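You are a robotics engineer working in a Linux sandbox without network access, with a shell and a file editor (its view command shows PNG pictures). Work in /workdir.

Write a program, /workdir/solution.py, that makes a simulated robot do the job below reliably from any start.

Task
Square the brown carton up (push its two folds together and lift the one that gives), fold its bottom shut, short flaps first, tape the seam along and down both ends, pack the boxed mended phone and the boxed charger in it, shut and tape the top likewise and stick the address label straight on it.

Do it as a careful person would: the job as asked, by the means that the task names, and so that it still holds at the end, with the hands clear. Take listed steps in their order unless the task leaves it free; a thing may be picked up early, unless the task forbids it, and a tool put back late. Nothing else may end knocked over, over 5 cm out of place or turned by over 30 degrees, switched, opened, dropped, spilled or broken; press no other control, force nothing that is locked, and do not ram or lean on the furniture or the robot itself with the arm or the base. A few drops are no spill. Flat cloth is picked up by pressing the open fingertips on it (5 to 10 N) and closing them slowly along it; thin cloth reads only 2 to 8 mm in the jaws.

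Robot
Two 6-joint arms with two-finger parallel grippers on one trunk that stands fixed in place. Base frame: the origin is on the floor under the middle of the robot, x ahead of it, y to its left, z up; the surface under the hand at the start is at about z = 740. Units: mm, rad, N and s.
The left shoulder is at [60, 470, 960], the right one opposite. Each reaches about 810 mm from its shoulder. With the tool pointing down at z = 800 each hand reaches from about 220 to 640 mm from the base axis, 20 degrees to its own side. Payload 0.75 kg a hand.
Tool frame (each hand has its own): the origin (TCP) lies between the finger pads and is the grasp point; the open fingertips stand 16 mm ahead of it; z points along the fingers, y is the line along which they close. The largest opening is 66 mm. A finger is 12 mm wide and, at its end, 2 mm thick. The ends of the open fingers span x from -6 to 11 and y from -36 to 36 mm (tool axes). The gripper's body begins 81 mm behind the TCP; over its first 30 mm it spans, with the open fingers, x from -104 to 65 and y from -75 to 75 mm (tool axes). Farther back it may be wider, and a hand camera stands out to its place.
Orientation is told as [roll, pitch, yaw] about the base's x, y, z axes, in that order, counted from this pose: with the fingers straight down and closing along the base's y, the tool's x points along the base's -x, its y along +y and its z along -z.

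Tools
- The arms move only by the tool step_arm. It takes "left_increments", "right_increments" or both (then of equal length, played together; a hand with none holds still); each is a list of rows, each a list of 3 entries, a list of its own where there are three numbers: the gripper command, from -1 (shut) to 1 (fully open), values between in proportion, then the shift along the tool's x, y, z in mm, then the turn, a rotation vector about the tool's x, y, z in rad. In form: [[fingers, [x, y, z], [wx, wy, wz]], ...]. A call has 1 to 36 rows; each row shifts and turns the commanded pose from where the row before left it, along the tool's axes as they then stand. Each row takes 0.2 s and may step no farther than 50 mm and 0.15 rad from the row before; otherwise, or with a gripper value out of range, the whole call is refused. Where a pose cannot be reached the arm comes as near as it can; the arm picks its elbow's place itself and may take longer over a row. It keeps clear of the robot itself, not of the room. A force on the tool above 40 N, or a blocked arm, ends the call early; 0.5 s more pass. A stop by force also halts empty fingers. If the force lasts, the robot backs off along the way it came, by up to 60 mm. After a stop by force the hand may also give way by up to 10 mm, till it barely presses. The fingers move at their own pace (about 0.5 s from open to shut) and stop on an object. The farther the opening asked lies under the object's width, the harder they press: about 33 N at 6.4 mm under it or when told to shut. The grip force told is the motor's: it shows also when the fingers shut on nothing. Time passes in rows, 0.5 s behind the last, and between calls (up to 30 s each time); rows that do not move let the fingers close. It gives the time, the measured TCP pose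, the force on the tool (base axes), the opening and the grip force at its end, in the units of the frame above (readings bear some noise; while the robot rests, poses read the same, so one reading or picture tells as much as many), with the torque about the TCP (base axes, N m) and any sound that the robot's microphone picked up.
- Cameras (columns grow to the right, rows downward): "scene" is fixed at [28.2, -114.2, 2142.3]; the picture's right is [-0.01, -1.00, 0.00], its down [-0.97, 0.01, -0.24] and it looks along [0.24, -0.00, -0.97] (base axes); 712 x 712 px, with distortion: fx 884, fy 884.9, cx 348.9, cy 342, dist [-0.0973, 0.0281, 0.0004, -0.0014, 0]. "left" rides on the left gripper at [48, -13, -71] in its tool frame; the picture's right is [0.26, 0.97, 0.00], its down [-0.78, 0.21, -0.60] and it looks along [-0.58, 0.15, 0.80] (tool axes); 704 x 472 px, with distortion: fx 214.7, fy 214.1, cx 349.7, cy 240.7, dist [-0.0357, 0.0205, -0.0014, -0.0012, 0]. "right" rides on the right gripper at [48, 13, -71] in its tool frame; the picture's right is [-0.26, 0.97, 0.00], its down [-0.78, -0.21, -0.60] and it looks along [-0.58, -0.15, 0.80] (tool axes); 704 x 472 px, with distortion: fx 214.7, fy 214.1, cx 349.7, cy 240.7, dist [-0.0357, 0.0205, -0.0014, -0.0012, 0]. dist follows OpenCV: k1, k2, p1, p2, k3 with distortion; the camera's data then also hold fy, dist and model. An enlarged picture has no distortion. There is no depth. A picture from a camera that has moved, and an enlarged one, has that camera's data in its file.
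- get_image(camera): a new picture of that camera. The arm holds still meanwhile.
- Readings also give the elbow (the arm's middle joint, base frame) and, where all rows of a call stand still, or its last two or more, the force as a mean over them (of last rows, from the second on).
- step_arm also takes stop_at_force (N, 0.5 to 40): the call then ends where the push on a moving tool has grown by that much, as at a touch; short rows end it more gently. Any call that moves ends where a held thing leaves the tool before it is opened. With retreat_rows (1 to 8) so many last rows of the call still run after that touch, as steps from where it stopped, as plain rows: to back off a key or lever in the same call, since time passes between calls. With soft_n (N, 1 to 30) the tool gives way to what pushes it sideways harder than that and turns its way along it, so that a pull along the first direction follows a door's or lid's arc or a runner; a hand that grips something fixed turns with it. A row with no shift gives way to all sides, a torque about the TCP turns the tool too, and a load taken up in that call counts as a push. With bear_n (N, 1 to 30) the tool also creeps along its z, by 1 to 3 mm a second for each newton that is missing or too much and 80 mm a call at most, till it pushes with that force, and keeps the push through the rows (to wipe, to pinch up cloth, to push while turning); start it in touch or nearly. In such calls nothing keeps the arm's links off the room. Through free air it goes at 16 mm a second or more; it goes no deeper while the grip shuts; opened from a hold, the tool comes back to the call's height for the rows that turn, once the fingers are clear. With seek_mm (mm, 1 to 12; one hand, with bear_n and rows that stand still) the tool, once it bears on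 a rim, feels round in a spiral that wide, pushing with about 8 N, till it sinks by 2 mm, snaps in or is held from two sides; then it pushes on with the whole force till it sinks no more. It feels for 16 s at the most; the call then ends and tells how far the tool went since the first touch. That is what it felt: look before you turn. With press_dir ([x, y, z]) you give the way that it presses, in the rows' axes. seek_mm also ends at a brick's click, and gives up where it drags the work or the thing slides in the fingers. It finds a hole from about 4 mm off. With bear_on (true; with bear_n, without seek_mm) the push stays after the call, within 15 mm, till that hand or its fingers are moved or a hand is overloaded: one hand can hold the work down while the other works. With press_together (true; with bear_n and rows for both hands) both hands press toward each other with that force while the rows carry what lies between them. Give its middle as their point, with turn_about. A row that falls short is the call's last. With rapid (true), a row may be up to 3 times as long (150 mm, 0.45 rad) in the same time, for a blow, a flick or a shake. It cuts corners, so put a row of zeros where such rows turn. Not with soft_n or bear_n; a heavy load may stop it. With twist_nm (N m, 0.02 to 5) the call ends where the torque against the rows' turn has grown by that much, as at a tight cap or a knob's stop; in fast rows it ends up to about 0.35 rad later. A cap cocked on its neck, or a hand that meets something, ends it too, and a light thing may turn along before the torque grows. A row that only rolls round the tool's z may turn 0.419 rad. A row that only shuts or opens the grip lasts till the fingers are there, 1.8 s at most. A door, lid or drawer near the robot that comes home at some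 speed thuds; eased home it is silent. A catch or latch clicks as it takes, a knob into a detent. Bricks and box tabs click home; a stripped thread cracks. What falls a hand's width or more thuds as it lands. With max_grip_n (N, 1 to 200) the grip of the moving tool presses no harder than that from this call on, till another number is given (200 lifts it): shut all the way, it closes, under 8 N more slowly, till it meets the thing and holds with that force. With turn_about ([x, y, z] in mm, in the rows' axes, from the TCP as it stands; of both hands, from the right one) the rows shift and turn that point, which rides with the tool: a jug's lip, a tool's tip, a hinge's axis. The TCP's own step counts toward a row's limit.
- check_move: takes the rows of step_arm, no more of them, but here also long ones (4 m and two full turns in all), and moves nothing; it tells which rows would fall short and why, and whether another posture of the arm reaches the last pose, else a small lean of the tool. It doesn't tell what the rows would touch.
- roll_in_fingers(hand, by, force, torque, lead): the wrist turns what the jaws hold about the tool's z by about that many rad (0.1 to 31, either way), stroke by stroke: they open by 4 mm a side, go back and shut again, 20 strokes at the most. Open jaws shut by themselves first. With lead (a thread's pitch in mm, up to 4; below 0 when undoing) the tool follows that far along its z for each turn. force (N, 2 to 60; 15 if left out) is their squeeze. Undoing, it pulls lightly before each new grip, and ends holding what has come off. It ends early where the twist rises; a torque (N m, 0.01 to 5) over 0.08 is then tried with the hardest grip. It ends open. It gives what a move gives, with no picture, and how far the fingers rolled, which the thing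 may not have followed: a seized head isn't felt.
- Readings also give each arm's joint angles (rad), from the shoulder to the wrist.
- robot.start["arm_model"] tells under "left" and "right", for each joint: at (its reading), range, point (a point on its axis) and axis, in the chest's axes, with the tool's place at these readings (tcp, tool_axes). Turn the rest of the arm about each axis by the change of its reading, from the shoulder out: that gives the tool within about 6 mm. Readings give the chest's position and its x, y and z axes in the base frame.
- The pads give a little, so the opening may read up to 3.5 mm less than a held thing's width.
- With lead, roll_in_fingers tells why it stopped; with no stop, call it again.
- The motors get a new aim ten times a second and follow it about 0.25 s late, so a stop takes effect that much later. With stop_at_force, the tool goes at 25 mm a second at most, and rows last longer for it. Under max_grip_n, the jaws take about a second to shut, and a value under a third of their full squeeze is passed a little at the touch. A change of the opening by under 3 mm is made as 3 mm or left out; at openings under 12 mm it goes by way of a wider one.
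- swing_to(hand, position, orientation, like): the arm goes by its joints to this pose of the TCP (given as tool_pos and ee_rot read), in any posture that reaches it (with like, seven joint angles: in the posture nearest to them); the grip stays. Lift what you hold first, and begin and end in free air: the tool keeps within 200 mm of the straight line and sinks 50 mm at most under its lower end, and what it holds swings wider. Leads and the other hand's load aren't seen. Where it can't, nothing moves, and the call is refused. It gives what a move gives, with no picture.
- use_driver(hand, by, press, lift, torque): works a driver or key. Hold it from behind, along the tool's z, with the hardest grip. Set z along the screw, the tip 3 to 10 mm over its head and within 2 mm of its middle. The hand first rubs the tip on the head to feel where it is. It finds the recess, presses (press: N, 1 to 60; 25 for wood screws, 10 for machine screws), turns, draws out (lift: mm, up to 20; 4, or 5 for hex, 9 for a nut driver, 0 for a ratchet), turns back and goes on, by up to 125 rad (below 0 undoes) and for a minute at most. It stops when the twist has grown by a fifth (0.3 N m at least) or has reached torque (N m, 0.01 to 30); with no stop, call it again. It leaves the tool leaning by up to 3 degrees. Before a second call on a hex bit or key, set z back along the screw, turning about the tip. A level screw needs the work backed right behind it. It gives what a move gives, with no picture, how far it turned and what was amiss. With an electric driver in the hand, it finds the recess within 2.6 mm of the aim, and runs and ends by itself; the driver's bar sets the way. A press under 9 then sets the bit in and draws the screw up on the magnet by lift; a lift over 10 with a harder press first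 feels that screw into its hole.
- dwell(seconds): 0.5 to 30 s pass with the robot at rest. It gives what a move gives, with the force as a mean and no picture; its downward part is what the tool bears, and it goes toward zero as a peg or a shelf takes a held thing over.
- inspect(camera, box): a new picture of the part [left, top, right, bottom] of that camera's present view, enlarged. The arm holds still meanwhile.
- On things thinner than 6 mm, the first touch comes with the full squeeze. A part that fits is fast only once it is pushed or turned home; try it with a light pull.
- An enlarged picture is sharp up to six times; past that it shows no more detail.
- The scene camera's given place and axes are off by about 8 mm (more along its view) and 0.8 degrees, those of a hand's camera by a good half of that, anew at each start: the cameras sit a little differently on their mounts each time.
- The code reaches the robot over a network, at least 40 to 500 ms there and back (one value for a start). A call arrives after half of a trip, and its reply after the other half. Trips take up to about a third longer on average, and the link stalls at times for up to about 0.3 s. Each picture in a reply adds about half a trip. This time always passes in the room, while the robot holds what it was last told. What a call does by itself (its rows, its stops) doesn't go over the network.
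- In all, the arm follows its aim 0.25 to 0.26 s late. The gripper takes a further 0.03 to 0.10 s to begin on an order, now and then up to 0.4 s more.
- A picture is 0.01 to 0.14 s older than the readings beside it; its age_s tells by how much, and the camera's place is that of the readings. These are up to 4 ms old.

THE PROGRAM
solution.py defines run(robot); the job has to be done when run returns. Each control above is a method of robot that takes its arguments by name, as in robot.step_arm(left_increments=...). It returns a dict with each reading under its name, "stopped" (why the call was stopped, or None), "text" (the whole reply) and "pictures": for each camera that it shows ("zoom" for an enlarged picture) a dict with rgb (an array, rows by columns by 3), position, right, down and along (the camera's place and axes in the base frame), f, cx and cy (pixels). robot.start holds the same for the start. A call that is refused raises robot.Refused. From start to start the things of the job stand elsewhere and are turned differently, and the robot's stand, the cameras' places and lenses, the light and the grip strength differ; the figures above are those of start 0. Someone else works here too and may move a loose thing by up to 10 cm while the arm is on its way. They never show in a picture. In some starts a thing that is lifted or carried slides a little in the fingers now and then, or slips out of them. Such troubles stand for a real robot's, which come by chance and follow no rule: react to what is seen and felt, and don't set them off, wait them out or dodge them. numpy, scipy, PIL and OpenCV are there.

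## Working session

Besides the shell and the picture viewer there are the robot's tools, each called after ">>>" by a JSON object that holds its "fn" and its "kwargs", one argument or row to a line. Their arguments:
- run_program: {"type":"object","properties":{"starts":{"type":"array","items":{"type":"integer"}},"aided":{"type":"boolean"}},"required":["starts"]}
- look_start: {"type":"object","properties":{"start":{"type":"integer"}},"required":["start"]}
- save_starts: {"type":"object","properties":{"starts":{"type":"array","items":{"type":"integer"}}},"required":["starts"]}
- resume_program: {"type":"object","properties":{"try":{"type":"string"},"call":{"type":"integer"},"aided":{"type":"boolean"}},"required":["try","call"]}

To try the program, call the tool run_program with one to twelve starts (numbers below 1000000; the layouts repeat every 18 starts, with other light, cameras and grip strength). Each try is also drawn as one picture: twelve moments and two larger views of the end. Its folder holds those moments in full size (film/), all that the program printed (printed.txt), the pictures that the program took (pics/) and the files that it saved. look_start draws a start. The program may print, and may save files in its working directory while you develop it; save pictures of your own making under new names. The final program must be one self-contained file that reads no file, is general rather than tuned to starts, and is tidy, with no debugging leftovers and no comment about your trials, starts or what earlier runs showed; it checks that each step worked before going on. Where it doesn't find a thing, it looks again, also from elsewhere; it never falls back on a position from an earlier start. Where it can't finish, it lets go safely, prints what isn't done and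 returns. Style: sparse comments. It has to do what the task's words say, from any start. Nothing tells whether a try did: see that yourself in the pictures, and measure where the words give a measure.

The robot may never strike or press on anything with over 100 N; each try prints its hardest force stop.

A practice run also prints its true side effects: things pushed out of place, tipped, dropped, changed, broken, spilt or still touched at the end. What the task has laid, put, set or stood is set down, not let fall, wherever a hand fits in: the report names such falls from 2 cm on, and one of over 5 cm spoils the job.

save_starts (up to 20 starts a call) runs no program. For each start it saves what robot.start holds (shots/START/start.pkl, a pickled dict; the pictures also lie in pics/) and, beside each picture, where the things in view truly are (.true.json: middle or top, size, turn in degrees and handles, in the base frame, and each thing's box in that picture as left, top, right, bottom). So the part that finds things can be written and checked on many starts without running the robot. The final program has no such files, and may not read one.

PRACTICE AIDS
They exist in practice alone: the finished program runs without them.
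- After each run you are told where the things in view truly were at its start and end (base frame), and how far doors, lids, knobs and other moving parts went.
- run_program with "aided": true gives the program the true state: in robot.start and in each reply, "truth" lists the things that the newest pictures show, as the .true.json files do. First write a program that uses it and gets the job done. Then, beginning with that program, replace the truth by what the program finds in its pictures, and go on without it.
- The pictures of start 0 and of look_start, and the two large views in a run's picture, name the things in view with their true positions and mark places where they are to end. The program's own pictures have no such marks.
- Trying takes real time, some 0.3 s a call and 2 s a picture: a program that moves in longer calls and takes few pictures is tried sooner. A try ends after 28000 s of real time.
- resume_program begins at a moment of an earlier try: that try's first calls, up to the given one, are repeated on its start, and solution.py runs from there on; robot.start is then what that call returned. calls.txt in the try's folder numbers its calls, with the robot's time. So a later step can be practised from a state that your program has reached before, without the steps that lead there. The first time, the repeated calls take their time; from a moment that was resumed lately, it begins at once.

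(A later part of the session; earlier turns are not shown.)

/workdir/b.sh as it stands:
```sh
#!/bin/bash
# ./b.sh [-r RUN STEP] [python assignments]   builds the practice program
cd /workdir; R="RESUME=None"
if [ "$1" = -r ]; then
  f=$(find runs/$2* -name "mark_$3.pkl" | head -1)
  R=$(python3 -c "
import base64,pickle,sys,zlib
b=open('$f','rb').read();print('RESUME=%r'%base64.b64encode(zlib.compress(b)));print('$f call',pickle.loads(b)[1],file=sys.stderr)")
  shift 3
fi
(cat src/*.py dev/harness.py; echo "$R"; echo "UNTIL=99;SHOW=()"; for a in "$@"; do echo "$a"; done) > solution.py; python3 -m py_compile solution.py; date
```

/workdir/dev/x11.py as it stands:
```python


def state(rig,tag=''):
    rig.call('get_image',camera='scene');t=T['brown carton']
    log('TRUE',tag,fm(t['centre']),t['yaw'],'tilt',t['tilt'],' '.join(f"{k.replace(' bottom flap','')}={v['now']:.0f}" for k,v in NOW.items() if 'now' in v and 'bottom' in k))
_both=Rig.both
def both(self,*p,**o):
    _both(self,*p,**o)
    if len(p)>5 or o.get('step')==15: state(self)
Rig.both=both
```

>>> {"fn": "resume_program", "kwargs": {
  "try": "091_start26",
  "call": 209,
  "aided": true
}}

```text
start 26: the program ran to its end; ended at 591 s after 28 calls; force stops 0; side effects: none; picture: runs/093_start26/film.png
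truly, at the start (base frame, mm): brown carton middle [353.0, -244.0, 742.0], turned -78.0 degrees; boxed mended phone middle [374.0, 82.0, 765.0], turned -164.0 degrees; brown carton inside top [310.0, -253.0, 818.0], turned -78.0 degrees; boxed charger middle [289.0, -34.0, 755.0], turned -26.0 degrees; address label middle [536.0, 42.0, 815.0], turned -95.0 degrees; brown carton back wall middle [384.0, -390.0, 751.0], turned to 178.0 degrees (shut 90.0, open 0.0); brown carton back bottom flap middle [297.0, -409.0, 751.0], turned to 0.0 degrees (shut 90.0, open 0.0); brown carton front bottom flap middle [266.0, -262.0, 742.0], turned to 0.0 degrees (shut 90.0, open 0.0); brown carton back top flap middle [471.0, -372.0, 751.0], turned to 0.0 degrees (shut 90.0, open 0.0); brown carton left wall middle [346.0, -209.0, 748.0], turned to 2.0 degrees (shut 90.0, open 0.0); brown carton left bottom flap middle [263.0, -227.0, 748.0], turned to 0.0 degrees (shut 90.0, open 0.0); brown carton front top flap middle [440.0, -225.0, 742.0], turned to 0.0 degrees (shut 90.0, open 0.0); label feeder middle [562.0, 40.0, 777.0], turned -95.0 degrees; brown carton left top flap middle [429.0, -192.0, 748.0], turned to 0.0 degrees (shut 90.0, open 0.0); red tape gun middle [394.0, -571.0, 769.0], turned 10.0 degrees; grey caddy middle [391.0, 340.0, 764.0], turned -90.0 degrees
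truly, at the end (base frame, mm): brown carton middle [375.0, -225.0, 866.0], turned 0.0 degrees; boxed mended phone middle [422.0, 151.0, 765.0], turned 150.0 degrees; brown carton inside top [375.0, -149.0, 911.0], turned 0.0 degrees; boxed charger middle [273.0, 168.0, 755.0], turned -30.0 degrees; address label middle [536.0, 42.0, 815.0], turned -95.0 degrees; red dust blower middle [450.0, 505.0, 800.0], turned -90.0 degrees; red tape gun middle [394.0, -571.0, 769.0], turned 10.0 degrees; orange press pad middle [315.0, -754.0, 767.0], turned -90.0 degrees; press pad rest middle [315.0, -754.0, 752.0], turned -90.0 degrees
truly, parts that move: brown carton back wall turns from 90 (shut) to 0 (open) degrees: 178 at the start, 91.7 to 178 on the way, 92.6 at the end; brown carton back bottom flap turns from 90 (shut) to 0 (open) degrees: 0 at the start, 0 to 88.4 on the way, 51.8 at the end; brown carton front bottom flap turns from 90 (shut) to 0 (open) degrees: 0 at the start, -0.3 to 90.4 on the way, 53.3 at the end; brown carton back top flap turns from 90 (shut) to 0 (open) degrees: 0 at the start, 0 to 2.6 on the way, 1.8 at the end; brown carton left wall turns from 90 (shut) to 0 (open) degrees: 2 at the start, 2 to 88.3 on the way, 87.4 at the end; brown carton left bottom flap turns from 90 (shut) to 0 (open) degrees: 0 at the start, 0 to 94 on the way, 94 at the end; brown carton front top flap turns from 90 (shut) to 0 (open) degrees: 0 at the start, -0.4 to 2.9 on the way, -0.1 at the end; brown carton left top flap turns from 90 (shut) to 0 (open) degrees: 0 at the start, 0 to 0 on the way, -0 at the end
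calls 237 cpu 2
```

```bash
cd /workdir && cut -c1-170 runs/093_start26/log.txt | grep -E "TRUE|SEE| l\[.* r\["; ./b.sh -r 091_start6 6 'UNTIL=7'; cat dev/x11.py >> solution.py
```

```text
210 SEE carton S(383,-149,1) z916 s[92 93] l[0 0] k2.5 sc0.68 err[-3 1 0] true k2.6 0.8s
216 SEE confirm carton[67] 0.1s
217 step 4 t531 l[381 -45 973] e[0 -1 -1] F[-4 7 -1] Ty-0.03 g0.0 r[385 -247 950] e[0 -0 2] F[-6 -2 1] Ty0.07 g0.0  
218 step 13 t534 l[390 -92 964] e[9 5 5] F[-4 14 4] Ty0.17 g0.0 r[387 -240 946] e[3 -3 -1] F[-5 -8 0] Ty0.09 g0.0  
219 TRUE  [385 -228 866] 1.0 tilt 90 front=4 back=41 right=93 left=94
220 step 6 t537 l[382 -18 976] e[3 -0 1] F[6 -7 1] Ty0.09 g0.0 r[384 -282 952] e[-1 -1 -2] F[6 2 -2] Ty-0.10 g0.0  
221 TRUE  [383 -231 866] 1.0 tilt 90 front=2 back=18 left=94 right=93
222 step 4 t539 l[381 -59 951] e[-0 -1 -0] F[-5 7 -0] Ty0.08 g0.0 r[386 -252 975] e[2 1 0] F[-5 -2 0] Ty0.06 g0.0  
223 step 13 t543 l[383 -66 947] e[3 1 -0] F[-5 12 2] Ty0.00 g0.0 r[389 -204 962] e[6 -4 3] F[-1 -8 5] Ty0.10 g0.0  
224 TRUE  [381 -223 866] 1.0 tilt 90 back=26 front=45 right=93 left=94
225 step 6 t546 l[381 -30 969] e[0 -2 1] F[6 -6 1] Ty-0.11 g0.0 r[385 -279 975] e[-0 -0 1] F[6 2 -1] Ty-0.08 g0.0  
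226 TRUE  [375 -221 866] 0.0 tilt 90 back=18 front=21 right=93 left=94
227 step 2 t548 l[379 -52 976] e[-1 -1 -1] F[-5 7 -2] Ty-0.05 g0.0 r[386 -246 977] e[1 0 -0] F[-6 -1 -0] Ty0.08 g0.0  
228 step 20 t552 l[386 -109 937] e[4 -0 12] F[3 0 7] Ty0.09 g0.0 r[387 -189 931] e[4 -0 6] F[3 -2 8] Ty0.12 g0.0  
229 TRUE  [377 -226 866] 0.0 tilt 90 back=82 front=90 right=93 left=94
230 dwel 0 t574 l[385 -109 931] e[4 0 6] F[2 2 5] Ty0.05 g0.0 r[387 -187 931] e[4 1 6] F[2 -2 9] Ty0.01 g0.0  
231 step 11 t577 l[382 -69 1028] e[1 -0 -1] F[-1 1 -3] Ty-0.06 g0.0 r[383 -228 1028] e[-1 0 -1] F[0 -0 -4] Ty-0.11 g0.0  
232 TRUE  [375 -225 866] 0.0 tilt 90 back=52 front=53 right=93 left=94
237 SEE carton S(376,-149,-0) z916 s[94 96] l[54 51] k2.5 sc0.67 err[-3 -0 -0] true k2.6 0.8s
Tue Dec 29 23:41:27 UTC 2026runs/091_start6/mark_6.pkl call 206
```

>>> {"fn": "resume_program", "kwargs": {
  "try": "091_start6",
  "call": 206,
  "aided": true
}}

```text
start 6: the program ran to its end; ended at 533 s after 28 calls; force stops 0; side effects: none; picture: runs/094_start6/film.png
truly, at the start (base frame, mm): brown carton middle [404.0, -190.0, 742.0], turned -90.0 degrees; boxed mended phone middle [298.0, 17.0, 765.0], turned 150.0 degrees; brown carton inside top [359.0, -190.0, 818.0], turned -90.0 degrees; boxed charger middle [384.0, 160.0, 755.0], turned 1.0 degrees; address label middle [515.0, 55.0, 815.0], turned -90.0 degrees; brown carton back wall middle [405.0, -340.0, 751.0], turned to 178.0 degrees (shut 90.0, open 0.0); brown carton back bottom flap middle [316.0, -340.0, 751.0], turned to 0.0 degrees (shut 90.0, open 0.0); brown carton back top flap middle [494.0, -339.0, 751.0], turned to 0.0 degrees (shut 90.0, open 0.0); brown carton left wall middle [404.0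, -155.0, 748.0], turned to 2.0 degrees (shut 90.0, open 0.0); brown carton front bottom flap middle [315.0, -190.0, 742.0], turned to 0.0 degrees (shut 90.0, open 0.0); brown carton left bottom flap middle [319.0, -155.0, 748.0], turned to 0.0 degrees (shut 90.0, open 0.0); brown carton front top flap middle [493.0, -189.0, 742.0], turned to 0.0 degrees (shut 90.0, open 0.0); brown carton left top flap middle [489.0, -154.0, 748.0], turned to 0.0 degrees (shut 90.0, open 0.0); label feeder middle [541.0, 55.0, 777.0], turned -90.0 degrees; red tape gun middle [394.0, -571.0, 769.0], turned 10.0 degrees; leaflet middle [769.0, -285.0, 873.0], turned -90.0 degrees
truly, at the end (base frame, mm): brown carton middle [387.0, -225.0, 866.0], turned 3.0 degrees; boxed mended phone middle [558.0, 199.0, 765.0], turned -179.0 degrees; brown carton inside top [384.0, -148.0, 911.0], turned 3.0 degrees; boxed charger middle [272.0, 183.0, 755.0], turned 1.0 degrees; address label middle [515.0, 55.0, 815.0], turned -90.0 degrees; red tape gun middle [394.0, -571.0, 769.0], turned 10.0 degrees; red dust blower middle [450.0, 505.0, 800.0], turned -90.0 degrees; orange press pad middle [315.0, -754.0, 767.0], turned -90.0 degrees; press pad rest middle [315.0, -754.0, 752.0], turned -90.0 degrees; brown carton front bottom flap middle [386.0, -194.0, 940.0], turned to 53.3 degrees (shut 90.0, open 0.0)
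truly, parts that move: brown carton back wall turns from 90 (shut) to 0 (open) degrees: 178 at the start, 45 to 178 on the way, 92.6 at the end; brown carton back bottom flap turns from 90 (shut) to 0 (open) degrees: 0 at the start, 0 to 88.7 on the way, 52 at the end; brown carton back top flap turns from 90 (shut) to 0 (open) degrees: 0 at the start, -3.7 to 3.3 on the way, 2 at the end; brown carton left wall turns from 90 (shut) to 0 (open) degrees: 2 at the start, 2 to 135 on the way, 87.4 at the end; brown carton front bottom flap turns from 90 (shut) to 0 (open) degrees: 0 at the start, -1.2 to 90.4 on the way, 53.3 at the end; brown carton left bottom flap turns from 90 (shut) to 0 (open) degrees: 0 at the start, 0 to 155.1 on the way, 94 at the end; brown carton front top flap turns from 90 (shut) to 0 (open) degrees: 0 at the start, -1 to 3.5 on the way, -0.6 at the end; brown carton left top flap turns from 90 (shut) to 0 (open) degrees: 0 at the start, 0 to 7.4 on the way, 1.3 at the end
calls 234 cpu 2
```

```bash
cd /workdir && cut -c1-170 runs/094_start6/log.txt | grep -E "TRUE|SEE| l\[.* r\["
```

```text
207 SEE carton S(386,-151,2) z916 s[96 96] l[-1 -1] k2.4 sc0.66 err[-2 -2 -0] true k2.6 0.8s
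213 SEE confirm carton[66] 0.1s
214 step 4 t478 l[383 -46 974] e[0 0 -0] F[-4 6 -1] Ty-0.07 g0.0 r[391 -248 947] e[2 1 -2] F[-4 -2 -0] Ty0.08 g0.0  
215 step 13 t481 l[394 -95 965] e[10 5 6] F[-4 14 3] Ty0.10 g0.0 r[393 -242 945] e[4 -3 -2] F[-4 -7 -0] Ty0.06 g0.0  
216 TRUE  [388 -229 866] 2.0 tilt 90 front=3 back=42 right=93 left=94
217 step 6 t483 l[383 -20 974] e[1 0 -1] F[6 -6 0] Ty0.09 g0.0 r[389 -284 955] e[-1 0 2] F[5 1 0] Ty-0.05 g0.0  
218 TRUE  [387 -234 866] 2.0 tilt 90 front=2 back=18 right=93 left=94
219 step 4 t485 l[384 -61 952] e[1 -0 1] F[-4 6 -0] Ty0.11 g0.0 r[390 -257 973] e[1 -0 -1] F[-5 -1 0] Ty0.07 g0.0  
220 step 13 t489 l[387 -67 947] e[3 3 1] F[-5 13 -0] Ty-0.03 g0.0 r[394 -206 961] e[7 -4 2] F[-0 -8 6] Ty0.14 g0.0  
221 TRUE  [391 -222 866] 2.0 tilt 90 front=46 back=27 right=93 left=94
222 step 6 t491 l[382 -30 968] e[-0 0 0] F[5 -7 -0] Ty-0.16 g0.0 r[390 -282 974] e[-0 0 -0] F[6 2 -1] Ty-0.06 g0.0  
223 TRUE  [387 -223 866] 2.0 tilt 90 back=19 front=20 right=93 left=94
224 step 2 t492 l[381 -53 978] e[-1 1 1] F[-6 6 -1] Ty-0.09 g0.0 r[392 -250 976] e[3 -1 -1] F[-5 -2 -1] Ty0.11 g0.0  
225 step 20 t497 l[391 -112 938] e[7 -1 13] F[3 1 8] Ty0.08 g0.0 r[391 -191 933] e[4 0 8] F[2 -2 11] Ty0.17 g0.0  
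226 TRUE  [388 -225 866] 3.0 tilt 90 front=90 back=82 right=93 left=94
227 dwel 0 t518 l[390 -112 932] e[6 -0 7] F[1 2 6] Ty-0.04 g0.0 r[391 -190 933] e[4 1 7] F[2 -3 12] Ty0.12 g0.0  
228 step 11 t521 l[386 -72 1029] e[3 -0 0] F[0 -0 -3] Ty-0.06 g0.0 r[388 -231 1031] e[-0 -0 2] F[-0 0 -3] Ty-0.07 g0.0  
229 TRUE  [387 -225 866] 3.0 tilt 90 back=52 front=53 right=93 left=94
234 SEE carton S(385,-149,2) z916 s[94 92] l[53 52] k2.2 sc0.61 err[-2 -1 -1] true k2.6 0.8s
```

```bash
cd /workdir; awk '/STEP 2/,/STEP 3/' runs/091_start18/log.txt | cut -c1-150 | grep -vE "t[0-9]+ [lr]\[22[0-9] " | head -42; echo; awk '/STEP 1 /,/STEP 2/' runs/091_start19/log.txt | cut -c1-150 | head -24
```

```text
68 ==== STEP 2 square the carton up
69 SEE carton L(402,-110,-108) th3.2 sc0.80 err[7 0 0] true th2.0 0.5s
71 step 29 t109 l[425 -27 818] e[2 -1 0] F[-4 5 2] Ty0.07 g0.0  
74 step 15 t114 r[348 -275 824] e[-1 0 1] F[1 -0 2] Ty0.08 g0.0  
76 SEE confirm carton[79] 0.1s
77 step 6 t117 l[425 -27 771] e[2 -2 9] F[-6 9 13] Ty0.18 g0.0 r[345 -277 768] e[-4 -2 -0] F[-4 -2 12] Ty-0.01 g0.0  
78 step 13 t120 l[345 -11 770] e[13 0 8] F[9 -3 9] Ty0.05 g0.0 r[336 -275 768] e[1 -2 0] F[5 -1 3] Ty0.08 g0.0  
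79 step 6 t122 l[331 -13 817] e[-1 -1 -1] F[-0 0 -4] Ty-0.06 g0.0 r[334 -273 824] e[-1 1 0] F[-1 -1 -3] Ty-0.08 g0.0  
80 step 27 t128 l[230 568 1144] e[1 -1 0] F[3 0 4] Ty-0.14 g0.0  
84 SEE carton L(341,-101,-90) th3.3 sc0.79 err[7 -0 -0] true th2.0 0.5s
85 step 25 t139 l[343 26 825] e[1 -1 1] F[-3 4 1] Ty0.06 g0.0  
88 step 12 t144 r[340 -347 836] e[-0 -1 0] F[2 -0 3] Ty0.12 g65.9  
90 SEE confirm carton[78] 0.1s
91 step 8 t147 l[342 26 763] e[1 -0 1] F[-3 4 3] Ty0.06 g0.0 r[337 -165 785] e[-3 -4 -1] F[-1 -2 1] Ty0.09 g65.9  
92 step 5 t149 l[345 23 762] e[4 -4 13] F[-7 14 20] Ty0.41 g0.0 r[338 -163 775] e[-2 -2 1] F[-3 -4 15] Ty0.05 g66.0  
93 step 1 t149 l[341 26 772] e[-0 -1 -2] F[4 -5 -4] Ty-0.09 g0.0 r[339 -160 800] e[-1 0 1] F[-0 -2 -3] Ty-0.04 g65.9  
94 step 2 t150 l[342 26 763] e[1 -1 1] F[-1 3 2] Ty0.12 g0.0 r[338 -160 789] e[-2 1 2] F[0 0 2] Ty0.07 g65.9  
95 step 5 t152 l[343 24 754] e[2 -3 5] F[-2 7 9] Ty0.09 g0.0 r[338 -161 779] e[-2 0 5] F[-4 -5 26] Ty0.30 g66.0  
96 step 1 t153 l[340 26 771] e[-1 -0 -4] F[2 -4 -3] Ty-0.08 g0.0 r[338 -161 800] e[-2 -1 1] F[-1 -1 -3] Ty-0.11 g65.9  
97 step 7 t155 l[340 27 771] e[-1 0 -3] F[2 -4 -3] Ty-0.06 g0.0 r[340 -345 797] e[-0 1 1] F[4 2 -4] Ty-0.15 g65.9  
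98 step 6 t156 l[343 20 754] e[2 0 0] F[-4 6 3] Ty-0.08 g0.0 r[341 -338 776] e[1 -1 0] F[-3 -2 2] Ty0.13 g65.9  
99 step 5 t158 l[345 18 754] e[4 11 -0] F[-12 31 16] Ty-0.07 g0.0 r[341 -334 774] e[1 -17 -2] F[-9 -27 15] Ty0.15 g66.1  
100 step 31 t165 l[346 25 751] e[5 4 -0] F[-0 4 5] Ty-0.13 g0.0 r[345 -186 920] e[5 0 9] F[-2 -4 11] Ty0.02 g65.8  
101 step 13 t168 r[345 -176 924] e[5 3 12] F[-3 -5 14] Ty0.10 g65.3  
102 step 1 t169 r[344 -178 921] e[4 1 9] F[1 -1 1] Ty-0.06 g65.6  
103 step 9 t171 l[341 160 920] e[-0 -1 -1] F[4 -3 -2] Ty-0.08 g0.0  
104 step 6 t173 r[339 -147 906] e[-1 -0 -1] F[-4 -5 -1] Ty-0.09 g65.9  
105 step 16 t177 r[338 -121 903] e[-2 -0 1] F[-4 -5 -1] Ty-0.07 g12.9  
106 step 12 t180 r[342 -129 904] e[1 0 2] F[5 5 -1] Ty0.08 g12.9  
107 step 19 t184 r[342 -57 871] e[1 -0 1] F[-2 -5 0] Ty0.15 g12.9  
108 dwel 0 t210 l[340 162 923] e[-2 2 1] F[1 -1 -0] Ty0.02 g0.0 r[343 -55 871] e[2 3 1] F[-0 -2 2] Ty0.00 g12.9  
109 step 16 t214 r[341 -129 910] e[0 0 1] F[4 4 -1] Ty-0.11 g12.9  
110 step 9 t216 r[342 -162 930] e[1 -1 1] F[4 5 -1] Ty-0.07 g12.9  
111 step 2 t217 r[343 -163 992] e[2 -2 2] F[-1 1 -3] Ty-0.08 g12.9  
118 SEE carton L(346,-102,-90) th38.4 sc0.73 err[7 -0 0] true th38.1 6.5s
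118 FAILED the carton is not square square_up:2038<step:2513
119 SEE carton L(346,-102,-90) th38.5 sc0.72 err[7 -0 0] true th38.1 0.5s
120 step 25 t239 l[345 25 826] e[-1 0 2] F[-4 5 1] Ty0.04 g0.0  
123 step 12 t244 r[347 -316 917] e[-1 -2 -2] F[0 0 2] Ty0.08 g65.8  
125 SEE confirm carton[72] 0.1s
126 step 2 t246 l[347 25 775] e[1 0 1] F[0 -1 2] Ty0.11 g0.0 r[347 -315 876] e[-0 -1 -2] F[1 -0 2] Ty0.06 g65.8  
127 step 6 t247 l[346 20 754] e[0 1 -0] F[-3 5 2] Ty-0.11 g0.0 r[348 -306 856] e[1 -0 -2] F[-4 -2 0] Ty0.00 g65.8  

50 ==== STEP 1 make room
51 SEE item phone [497 192 765] sc0.57 err[-1 0 0 -0] 0.0s
52 SEE item charger [375 31 755] sc0.71 err[0 0 0 0] 0.0s
53 step 27 t89 l[383 28 841] e[1 -3 1] F[-3 3 2] Ty0.07 g66.0  
56 SEE confirm charger[0 72] 0.1s
57 step 6 t93 l[385 27 790] e[3 -4 20] F[-5 4 21] Ty0.26 g66.0  
58 step 1 t95 l[390 28 790] e[9 -3 20] F[-1 4 18] Ty0.11 g0.0  
58 FAILED the charger was not gripped pick:1854<clear_away:1894<step:2513
59 step 8 t97 l[382 32 848] e[0 1 -2] F[-1 0 -4] Ty-0.08 g0.0  
60 step 27 t104 l[227 566 1141] e[4 -1 -1] F[4 0 3] Ty-0.10 g0.0  
62 SEE item phone [497 192 765] sc0.58 err[-1 0 0 -0] 0.0s
65 SEE item charger [378 50 755] sc0.63 err[0 -0 0 -0] 1.2s
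66 step 1 t108 l[224 568 1139] e[0 0 -3] F[-0 1 0] Ty0.01 g65.8  
67 step 26 t113 l[386 48 846] e[1 -1 6] F[-4 5 2] Ty0.09 g65.8  
70 SEE confirm charger[33 69] 0.1s
71 step 6 t116 l[385 50 770] e[-0 0 -0] F[1 -0 1] Ty0.06 g65.8  
72 step 1 t118 l[385 51 767] e[0 2 -3] F[1 -2 7] Ty0.31 g48.2  
73 step 3 t119 l[384 50 795] e[-1 0 -5] F[1 -0 -5] Ty-0.07 g48.2  
74 step 6 t121 l[377 208 852] e[-4 1 -3] F[5 -4 -3] Ty0.02 g48.2  
75 step 2 t122 l[380 209 815] e[-1 2 0] F[-0 -0 1] Ty0.12 g48.2  
77 SEE held_item [-0 -0 -4] [1 -1 0] sc0.75 0.3s
78 step 7 t125 l[383 207 767] e[1 0 2] F[-1 1 5] Ty-0.01 g48.2  
79 step 1 t126 l[382 207 765] e[1 1 -1] F[-2 2 2] Ty-0.09 g66.0  
80 step 3 t128 l[382 207 835] e[0 0 -0] F[1 0 -3] Ty-0.10 g66.0  
```

```bash
cd /workdir && awk '/STEP 13/,/STEP 14/' runs/091_start8/log.txt | cut -c1-150 | head -75
```

```text
421 ==== STEP 13 pack the phone
422 SEE carton S(327,-27,-100) z842 s[1 -0] l[-16 -20] k-2.8 sc0.67 err[-3 -1 -0] true k-2.5 0.9s
422 SEE inside None 0.0s
425 SEE item phone [463 168 762] sc0.51 err[-5 1 -2 -0] 2.0s
426 step 1 t840 l[226 563 1140] e[-1 -1 -1] F[-1 -0 0] Ty-0.11 g65.9  
427 step 22 t846 l[472 169 856] e[2 1 2] F[-5 4 1] Ty0.07 g65.9  
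429 SEE confirm phone[51] 0.0s
430 step 6 t848 l[470 169 784] e[0 1 -0] F[2 -2 2] Ty0.12 g65.9  
431 step 1 t850 l[469 169 782] e[-0 1 -2] F[2 -1 8] Ty0.31 g44.8  
432 step 3 t851 l[469 168 811] e[-1 0 -4] F[0 0 -5] Ty-0.09 g44.8  
433 step 13 t855 l[457 280 1013] e[0 -0 -4] F[-1 0 -4] Ty-0.11 g44.8  
434 step 10 t857 l[387 22 1034] e[-0 -2 -2] F[-4 6 -4] Ty0.05 g44.8  
435 step 3 t859 l[340 -10 977] e[2 -0 -5] F[6 -12 0] Ty0.07 g44.8  
437 SEE held_item [-9 -0 1] [1 -0 0] sc0.75 0.3s
438 step 1 t861 l[328 -10 971] e[-1 -1 -6] F[5 -11 0] Ty0.05 g44.8  
439 step 6 t863 l[327 -9 909] e[-2 -0 -3] F[-0 -2 1] Ty0.09 g44.8  
440 SEE held_item [-3 0 1] [-0 0 -0] sc0.73 0.3s
441 step 5 t865 l[327 -8 870] e[1 0 2] F[3 -1 4] Ty0.32 g44.8  
442 SEE held_item [8 -0 -4] [0 12 0] sc0.72 0.3s
443 step 4 t867 l[334 -11 905] e[-1 -1 -4] F[4 -9 -3] Ty0.05 g44.8  
444 SEE held_item [-1 -0 -1] [0 1 0] sc0.72 0.3s
445 step 5 t869 l[334 -10 867] e[-1 -1 2] F[-0 -2 3] Ty-0.18 g44.8  
446 SEE held_item [-8 0 5] [-0 -15 -0] sc0.79 0.2s
447 step 4 t871 l[327 -7 908] e[-1 1 -4] F[-4 8 -2] Ty-0.07 g44.8  
448 SEE held_item [-1 0 -0] [-0 -2 -0] sc0.77 0.3s
449 step 5 t873 l[331 -6 869] e[3 2 1] F[2 -3 4] Ty0.28 g44.8  
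450 SEE held_item [7 -0 -4] [1 12 0] sc0.72 0.3s
451 step 9 t876 l[335 -9 971] e[0 0 -4] F[1 -2 -5] Ty0.03 g44.8  
451 FAILED the item catches on the rim lower_in:1920<pack:1946<<lambda>:1774<step:2513
452 step 7 t878 l[333 -10 1052] e[-2 -1 -3] F[-4 10 -7] Ty-0.05 g44.8  
453 step 13 t881 l[441 352 1215] e[1 -0 -1] F[6 -6 2] Ty0.05 g44.8  
454 step 14 t885 l[463 165 824] e[-1 -1 -3] F[0 -2 0] Ty0.02 g44.8  
456 SEE held_item [-0 0 1] [-1 1 -0] sc0.72 0.3s
457 step 6 t888 l[462 165 782] e[-1 -1 -0] F[1 -1 3] Ty-0.10 g44.8  
458 step 1 t889 l[462 164 781] e[-2 -1 -1] F[0 -2 2] Ty0.10 g65.5  
459 step 3 t890 l[462 164 852] e[-2 -2 0] F[-2 1 -2] Ty-0.07 g65.5  
460 step 22 t895 l[229 563 1142] e[2 -1 1] F[2 0 3] Ty-0.12 g65.5  
462 SEE carton S(320,-20,-99) z842 s[1 -0] l[-16 -20] k-2.7 sc0.67 err[-4 -1 -0] true k-2.5 0.9s
462 SEE inside None 0.0s
465 SEE item phone [457 163 765] sc0.52 err[-5 -2 0 1] 2.0s
466 step 22 t905 l[463 163 860] e[-1 -0 1] F[-6 4 0] Ty0.10 g65.5  
468 SEE confirm phone[66] 0.0s
469 step 6 t908 l[463 164 789] e[-1 0 -1] F[1 -1 2] Ty0.14 g65.5  
470 step 1 t910 l[462 165 786] e[-1 1 -4] F[1 -1 6] Ty0.16 g44.8  
471 step 3 t911 l[462 164 816] e[-1 1 -4] F[-1 0 -5] Ty-0.13 g44.8  
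472 step 13 t914 l[450 278 1021] e[-1 0 -2] F[-0 -0 -5] Ty-0.09 g44.8  
473 step 10 t917 l[380 29 1037] e[1 -2 -4] F[-5 9 -6] Ty-0.01 g44.8  
474 step 3 t918 l[330 -4 981] e[0 -1 -7] F[6 -12 -0] Ty0.06 g44.8  
476 SEE held_item [-5 -0 1] [0 -1 0] sc0.77 0.3s
477 step 1 t920 l[326 -2 976] e[-0 1 -7] F[1 -3 -0] Ty-0.10 g44.8  
478 step 6 t922 l[328 -2 914] e[2 1 -3] F[1 -2 2] Ty0.08 g44.8  
479 SEE held_item [-1 -0 1] [0 0 0] sc0.77 0.3s
480 step 5 t924 l[325 -2 871] e[-1 0 -3] F[2 -1 0] Ty0.08 g44.8  
481 SEE held_item [0 0 -0] [-0 0 0] sc0.78 0.3s
482 step 9 t927 l[324 -1 797] e[-2 2 -2] F[-0 -1 3] Ty0.26 g44.8  
483 step 1 t928 l[324 -2 797] e[-1 1 -3] F[2 -2 1] Ty0.12 g60.7  
484 step 17 t932 l[324 -3 984] e[-1 -1 1] F[-0 2 -4] Ty-0.08 g60.7  
485 step 27 t938 l[225 563 1143] e[-2 -1 2] F[3 1 4] Ty-0.12 g60.7  
487 SEE carton S(320,-20,-99) z842 s[1 0] l[-16 -20] k-2.7 sc0.64 err[-4 -1 -0] true k-2.5 0.9s
487 SEE inside phone [321 -6 770] [70 25 22] sc0.50 err[-4 -5 -0 -0] along -14 0.5s
487 DONE S(320,-20,-99) z842 s[1 0] l[-16 -20] k-2.7
487 ==== STEP 14 fold the short top flaps
```

```bash
cd /workdir && for r in runs/084* runs/087* runs/091*; do echo -n "$(basename $r): "; awk '/square the carton/{f=1} /stand it/{f=0} f' $r/log.txt | awk '/step 3[01] .* l\[.* r\[/{g=1} /dwel/{if(g)exit} g' | grep " r\[" | sed -E 's/.* r\[[^ ]* [^ ]* ([^]]*)\] e\[[^ ]* [^ ]* ([^]]*)\] F\[[^ ]* [^ ]* ([^]]*)\].*/z\1 e\2 F\3 |/' | tr '\n' ' '; echo; done
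```

```text
084_start12: z914 e3 F1 | z918 e6 F7 | z915 e7 F4 | z910 e8 F7 | z910 e8 F5 | z872 e2 F3 | 
084_start14: z921 e10 F9 | z925 e13 F12 | z922 e14 F11 | z917 e15 F12 | z918 e16 F9 | z879 e9 F9 | 
084_start15: z914 e3 F5 | z919 e7 F7 | z916 e8 F8 | z910 e8 F7 | z910 e8 F6 | z873 e4 F3 | 
084_start16: z914 e3 F3 | z923 e11 F10 | z916 e9 F7 | z911 e9 F7 | z912 e9 F4 | z874 e5 F3 | 
084_start2: z917 e5 F6 | z920 e8 F7 | z917 e10 F7 | z912 e10 F7 | z912 e10 F5 | z874 e4 F3 | 
084_start4: z914 e3 F3 | z919 e7 F7 | z916 e8 F8 | z911 e9 F7 | z911 e9 F5 | z875 e5 F3 | 
087_start0: z920 e8 F12 | z923 e11 F14 | z920 e12 F13 | z915 e13 F11 | z915 e13 F7 | z875 e5 F5 | 
087_start10: z919 e8 F10 | z923 e12 F13 | z919 e12 F11 | z915 e13 F11 | z915 e13 F8 | z875 e5 F6 | 
087_start17: z918 e6 F7 | z921 e10 F10 | z918 e11 F9 | z913 e11 F9 | z913 e11 F7 | z874 e4 F5 | 
087_start3: z914 e3 F2 | z919 e7 F6 | z916 e8 F7 | z911 e9 F7 | z911 e9 F5 | z877 e7 F4 | 
087_start5: z917 e6 F7 | z920 e9 F9 | z917 e10 F8 | z912 e10 F10 | z913 e11 F6 | z873 e3 F4 | 
087_start6: 
087_start8: 
091_start18: z920 e9 F11 | z924 e12 F14 | z921 e9 F1 | z906 e-1 F-1 | z903 e1 F-1 | z904 e2 F-1 | z871 e1 F0 | 
091_start19: z918 e6 F9 | z921 e10 F12 | z918 e10 F11 | z913 e11 F9 | z914 e12 F7 | z872 e3 F6 | 
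091_start24: z918 e6 F9 | z922 e10 F12 | z918 e10 F13 | z913 e11 F13 | z913 e11 F7 | z874 e4 F8 | 
091_start26: 
091_start6: z918 e7 F11 | z922 e10 F13 | z919 e11 F12 | z914 e12 F13 | z914 e12 F7 | z874 e5 F8 | 
091_start8: 
```

```bash
cd /workdir && ls && wc -l src/*.py && cat b.sh && grep -n "error = 9" -B25 -A25 src/g_job.py
```

```text
__pycache__
b.sh
dev
mont.py
pics
runs
shots
solution.py
src
start0
   507 src/a_base.py
   171 src/b_cal.py
   306 src/c_things.py
   228 src/d_plan.py
   164 src/e_fit.py
   366 src/f_sight.py
   623 src/g_job.py
  2365 total
#!/bin/bash
# ./b.sh [-r RUN STEP] [python assignments]   builds the practice program
cd /workdir; R="RESUME=None"
if [ "$1" = -r ]; then
  f=$(find runs/$2* -name "mark_$3.pkl" | head -1)
  R=$(python3 -c "
import base64,pickle,sys,zlib
b=open('$f','rb').read();print('RESUME=%r'%base64.b64encode(zlib.compress(b)));print('$f call',pickle.loads(b)[1],file=sys.stderr)")
  shift 3
fi
(cat src/*.py dev/harness.py; echo "$R"; echo "UNTIL=99;SHOW=()"; for a in "$@"; do echo "$a"; done) > solution.py; python3 -m py_compile solution.py; date
245-            for arm, error in zip(rig.arm.values(), errors):
246-                arm.shift += Z * error  # in place: the hand's camera shares it
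247-            if max(errors) < 3:
248-                return
249-        raise Failed('the table is not where it was expected')
250-
251-    def raise_walls(self, flat):
252-        rig, mount = self.rig, self.planner.fold_mount(flat)[0]
253-        rest = [k for k in RAISING if k[0] > flat.angle + 2]
254-
255-        def poses(*k):
256-            return fold_poses(flat, *k, mount)
257-
258-        left, right = apart = poses(flat.angle, -20, 28, 12)
259-        rig.enter_both([(moved(left, Z * 70), moved(right, Z * 60)), apart] + [poses(*k) for k in rest[::3]])
260-        self.sight.confirm('carton')
261-        if flat.angle < 4:
262-            self.feel_heights((left, moved(right, Z * 2.4 - flat.u * 185)))
263-        rig.both((moved(left, Z * 20), moved(right, Z * 20)))
264-        rig.both(apart, poses(flat.angle, -4, 28, 12), step=6)
265-        squeeze = np.interp(flat.angle, *np.transpose(RAISING)[:2])
266-        rig.both(poses(flat.angle, squeeze, 28, 12), step=4)
267-        rig.both(*[poses(*k) for k in rest], step=8)
268-        rig.go('right', *[top_pose(flat, 88, *k, 1.0) for k in ((13, -6), (9, 0), (8, 5), (8, 12))], step=4, twist=0.04)
269-        for _ in range(3):
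270:            error = 9 - self.right.lag()[2]
271-            if abs(error) < 2.5:
272-                break
273-            self.right.shift += Z * error
274-            rig.go('right', self.right.aim)
275-        rig.go('left', moved(self.left.aim, Z * 10 - flat.u * 10), moved(self.left.aim, Z * 100 - flat.u * 60),
276-               moved(self.left.aim, Z * 170 - flat.u * 140))
277-        rig.go('right', top_pose(flat, 100, 10, 12, 1.0), step=6)
278-        rig.go('right', *[top_pose(flat, 100, 10, 12, grip) for grip in np.linspace(0.8, -0.6, 8)], step=2)
279-        rig.go('right', top_pose(flat, 100, 10, 0), top_pose(flat, 100, 10), twist=0.05)
280-
281-    def lean_walls(self, flat, start, end):
282-        """Bends the walls past square and holds them there, since the folds spring back."""
283-        rig = self.rig
284-        rig.go('right', *[top_pose(flat, angle, 8) for angle in np.linspace(start, end, 10)], step=8)
285-        rig.dwell(25)
286-        rig.go('right', *[top_pose(flat, angle, 3) for angle in np.linspace(end, 100, 6)], step=8)
287-        rig.go('right', top_pose(flat, 92, 0), top_pose(flat, 88, -15), step=5)
288-        rig.go('right', moved(self.right.aim, Z * 60))
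289-
290-    def square_up(self):
291-        flat = self.settle(self.spots.flat, 12)
292-        if flat.angle < 84:
293-            self.raise_walls(flat)
294-            self.lean_walls(flat, 100, 131)
295-        if not 84 <= self.look(angle=90).angle < 102:
```

```bash
cd /workdir && grep -n "def pick" -A95 src/g_job.py
```

```text
103:    def pick(self, name, item, around, hover=70, lift=30):
104-        rig = self.rig
105-        rig.boxes[name] = item
106-        self.grasp = self.planner.grasp(name, item, around, ALL_GRASPS)[0]
107-        at, held = item_grasp(item, *self.grasp)
108-        rig.enter('left', [moved(at, Z * hover), at])
109-        self.sight.confirm(name, 'left')
110-        rig.go('left', at, step=12)
111-        if abs(rig.fingers('left', -1.0, 25) - 2 * item.half[1]) > 6:
112-            raise Failed(f'the {name} was not gripped')
113-        self.held_item, self.left.load = (name, held), box_balls(held, item.half)
114-        rig.go('left', moved(self.left.aim, Z * lift), step=10)
115-        self.check_grip()
116-
117-    def check_grip(self):
118-        if self.left.gap < 20:
119-            name = self.held_item[0]
120-            self.released('left')
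121-            raise Failed(f'the {name} slipped out')
122-
123-    def measure_item(self):
124-        self.check_grip()
125-        name, held = self.held_item
126-        half = self.rig.boxes[name].half
127-        held = self.sight.held_item(held, half)
128-        self.held_item, self.left.load = (name, held), box_balls(held, half)
129-        return held
130-
131-    def set_down(self, place):
132-        rig, (name, held) = self.rig, self.held_item
133-        way_round = self.planner.grasp(name, place, [rig.hull], [(k, self.grasp[1], 0) for k in (0, 180)])[0][0]
134-        half = rig.boxes[name].half
135-        centre, axes, _ = rig.boxes[name] = Box(vec(*place.centre[:2], TABLE + half[2]), place.R @ turn(Z, way_round), half)
136-        rig.enter('left', [item_pose(centre + Z * height, axes, held) for height in (45, 0)])
137-        held = self.measure_item()
138-        rig.go('left', item_pose(centre + Z * 15, axes, held), item_pose(centre, axes, held), step=8)
139-        rig.fingers('left', 1.0)
140-        self.released('left')
141-        rig.go('left', moved(self.left.aim, Z * 70))
142-
143-    def clear_away(self):
144-        """Sets aside the items that lie where the work is done."""
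145-        for name in ('phone', 'charger'):
146-            item, place = self.find(name), self.places[name]
147-            if norm(item.centre - place.centre) < 15:
148-                continue
149-            if any(gaps_to([self.rig.boxes[other]], outline(place, 10))[0] < 15 for other in ITEMS if other != name):
150-                place = self.places[name] = self.planner.parking(name, item, self.spots.pack)
151-            if place is not item:
152-                self.pick(name, item, [self.rig.hull])
153-                self.set_down(place)
154-                if norm(self.find(name).centre - place.centre) > 15:
155-                    raise Failed(f'the {name} is not where it was put')
156-
157-    def lower_in(self, carton, middle, along, fall, tilt):
158-        """Lowers the held item between the flaps, and takes it to its place above the floor."""
159-        rig, aside = self.rig, 1
160-        height = FLOOR + rig.boxes[self.held_item[0]].half[2] - carton.level
161-
162-        def pose(along, up, tilt=0):
163-            return item_pose(carton.at(along, aside, height + up), turn(carton.v, -tilt) @ turn(Z, carton.az + 90), self.held_item[1])
164-
165-        rig.enter('left', [pose(middle, 190), pose(along, fall, tilt)])
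166-        self.measure_item()
167-        rig.go('left', pose(middle, 185), step=12)
168-        for _ in range(3):
169-            rig.go('left', pose(middle, 120), step=12)
170-            self.measure_item()
171-            rig.go('left', pose(middle, 112), pose(middle, 76), step=10)
172-            slope = (self.left.R @ self.measure_item().R)[2, 0]
173-            if abs(slope) < 0.1:
174-                break
175-            aside -= 4 * np.sign(slope)  # the higher end has caught on the rim
176-        else:
177-            rig.go('left', pose(middle, 185), step=12)
178-            raise Failed('the item catches on the rim')
179-        rig.go('left', pose(middle, fall + 12), pose(along, fall, tilt), step=10)
180-        way_out = pose(along, fall + 25, tilt), pose(middle, 150), pose(middle, 185)
181-        rig.fingers('left', 0.85)
182-        self.released('left')
183-        rig.go('left', *way_out, step=12)
184-
185-    def misfit(self, name, item, carton):
186-        """Whether the item is not in the carton, or lies where the phone has to go."""
187-        if item is None or name == 'phone':
188-            return item is None
189-        self.charger_end = np.sign((item.centre - carton.at(0)) @ carton.u)
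190-        return (self.charger_end * (outline(item)[:, :3] - carton.at(0)) @ carton.u).min() < 3
191-
192-    def pack(self, name):
193-        rig, carton = self.rig, self.settle(self.spots.pack, 35)
194-        item = self.sight.inside(name, carton)
195-        if self.misfit(name, item, carton):
196-            if item:
197-                self.pick(name, item, standing_shape(carton).boxes, 170, 170)
198-            else:
```

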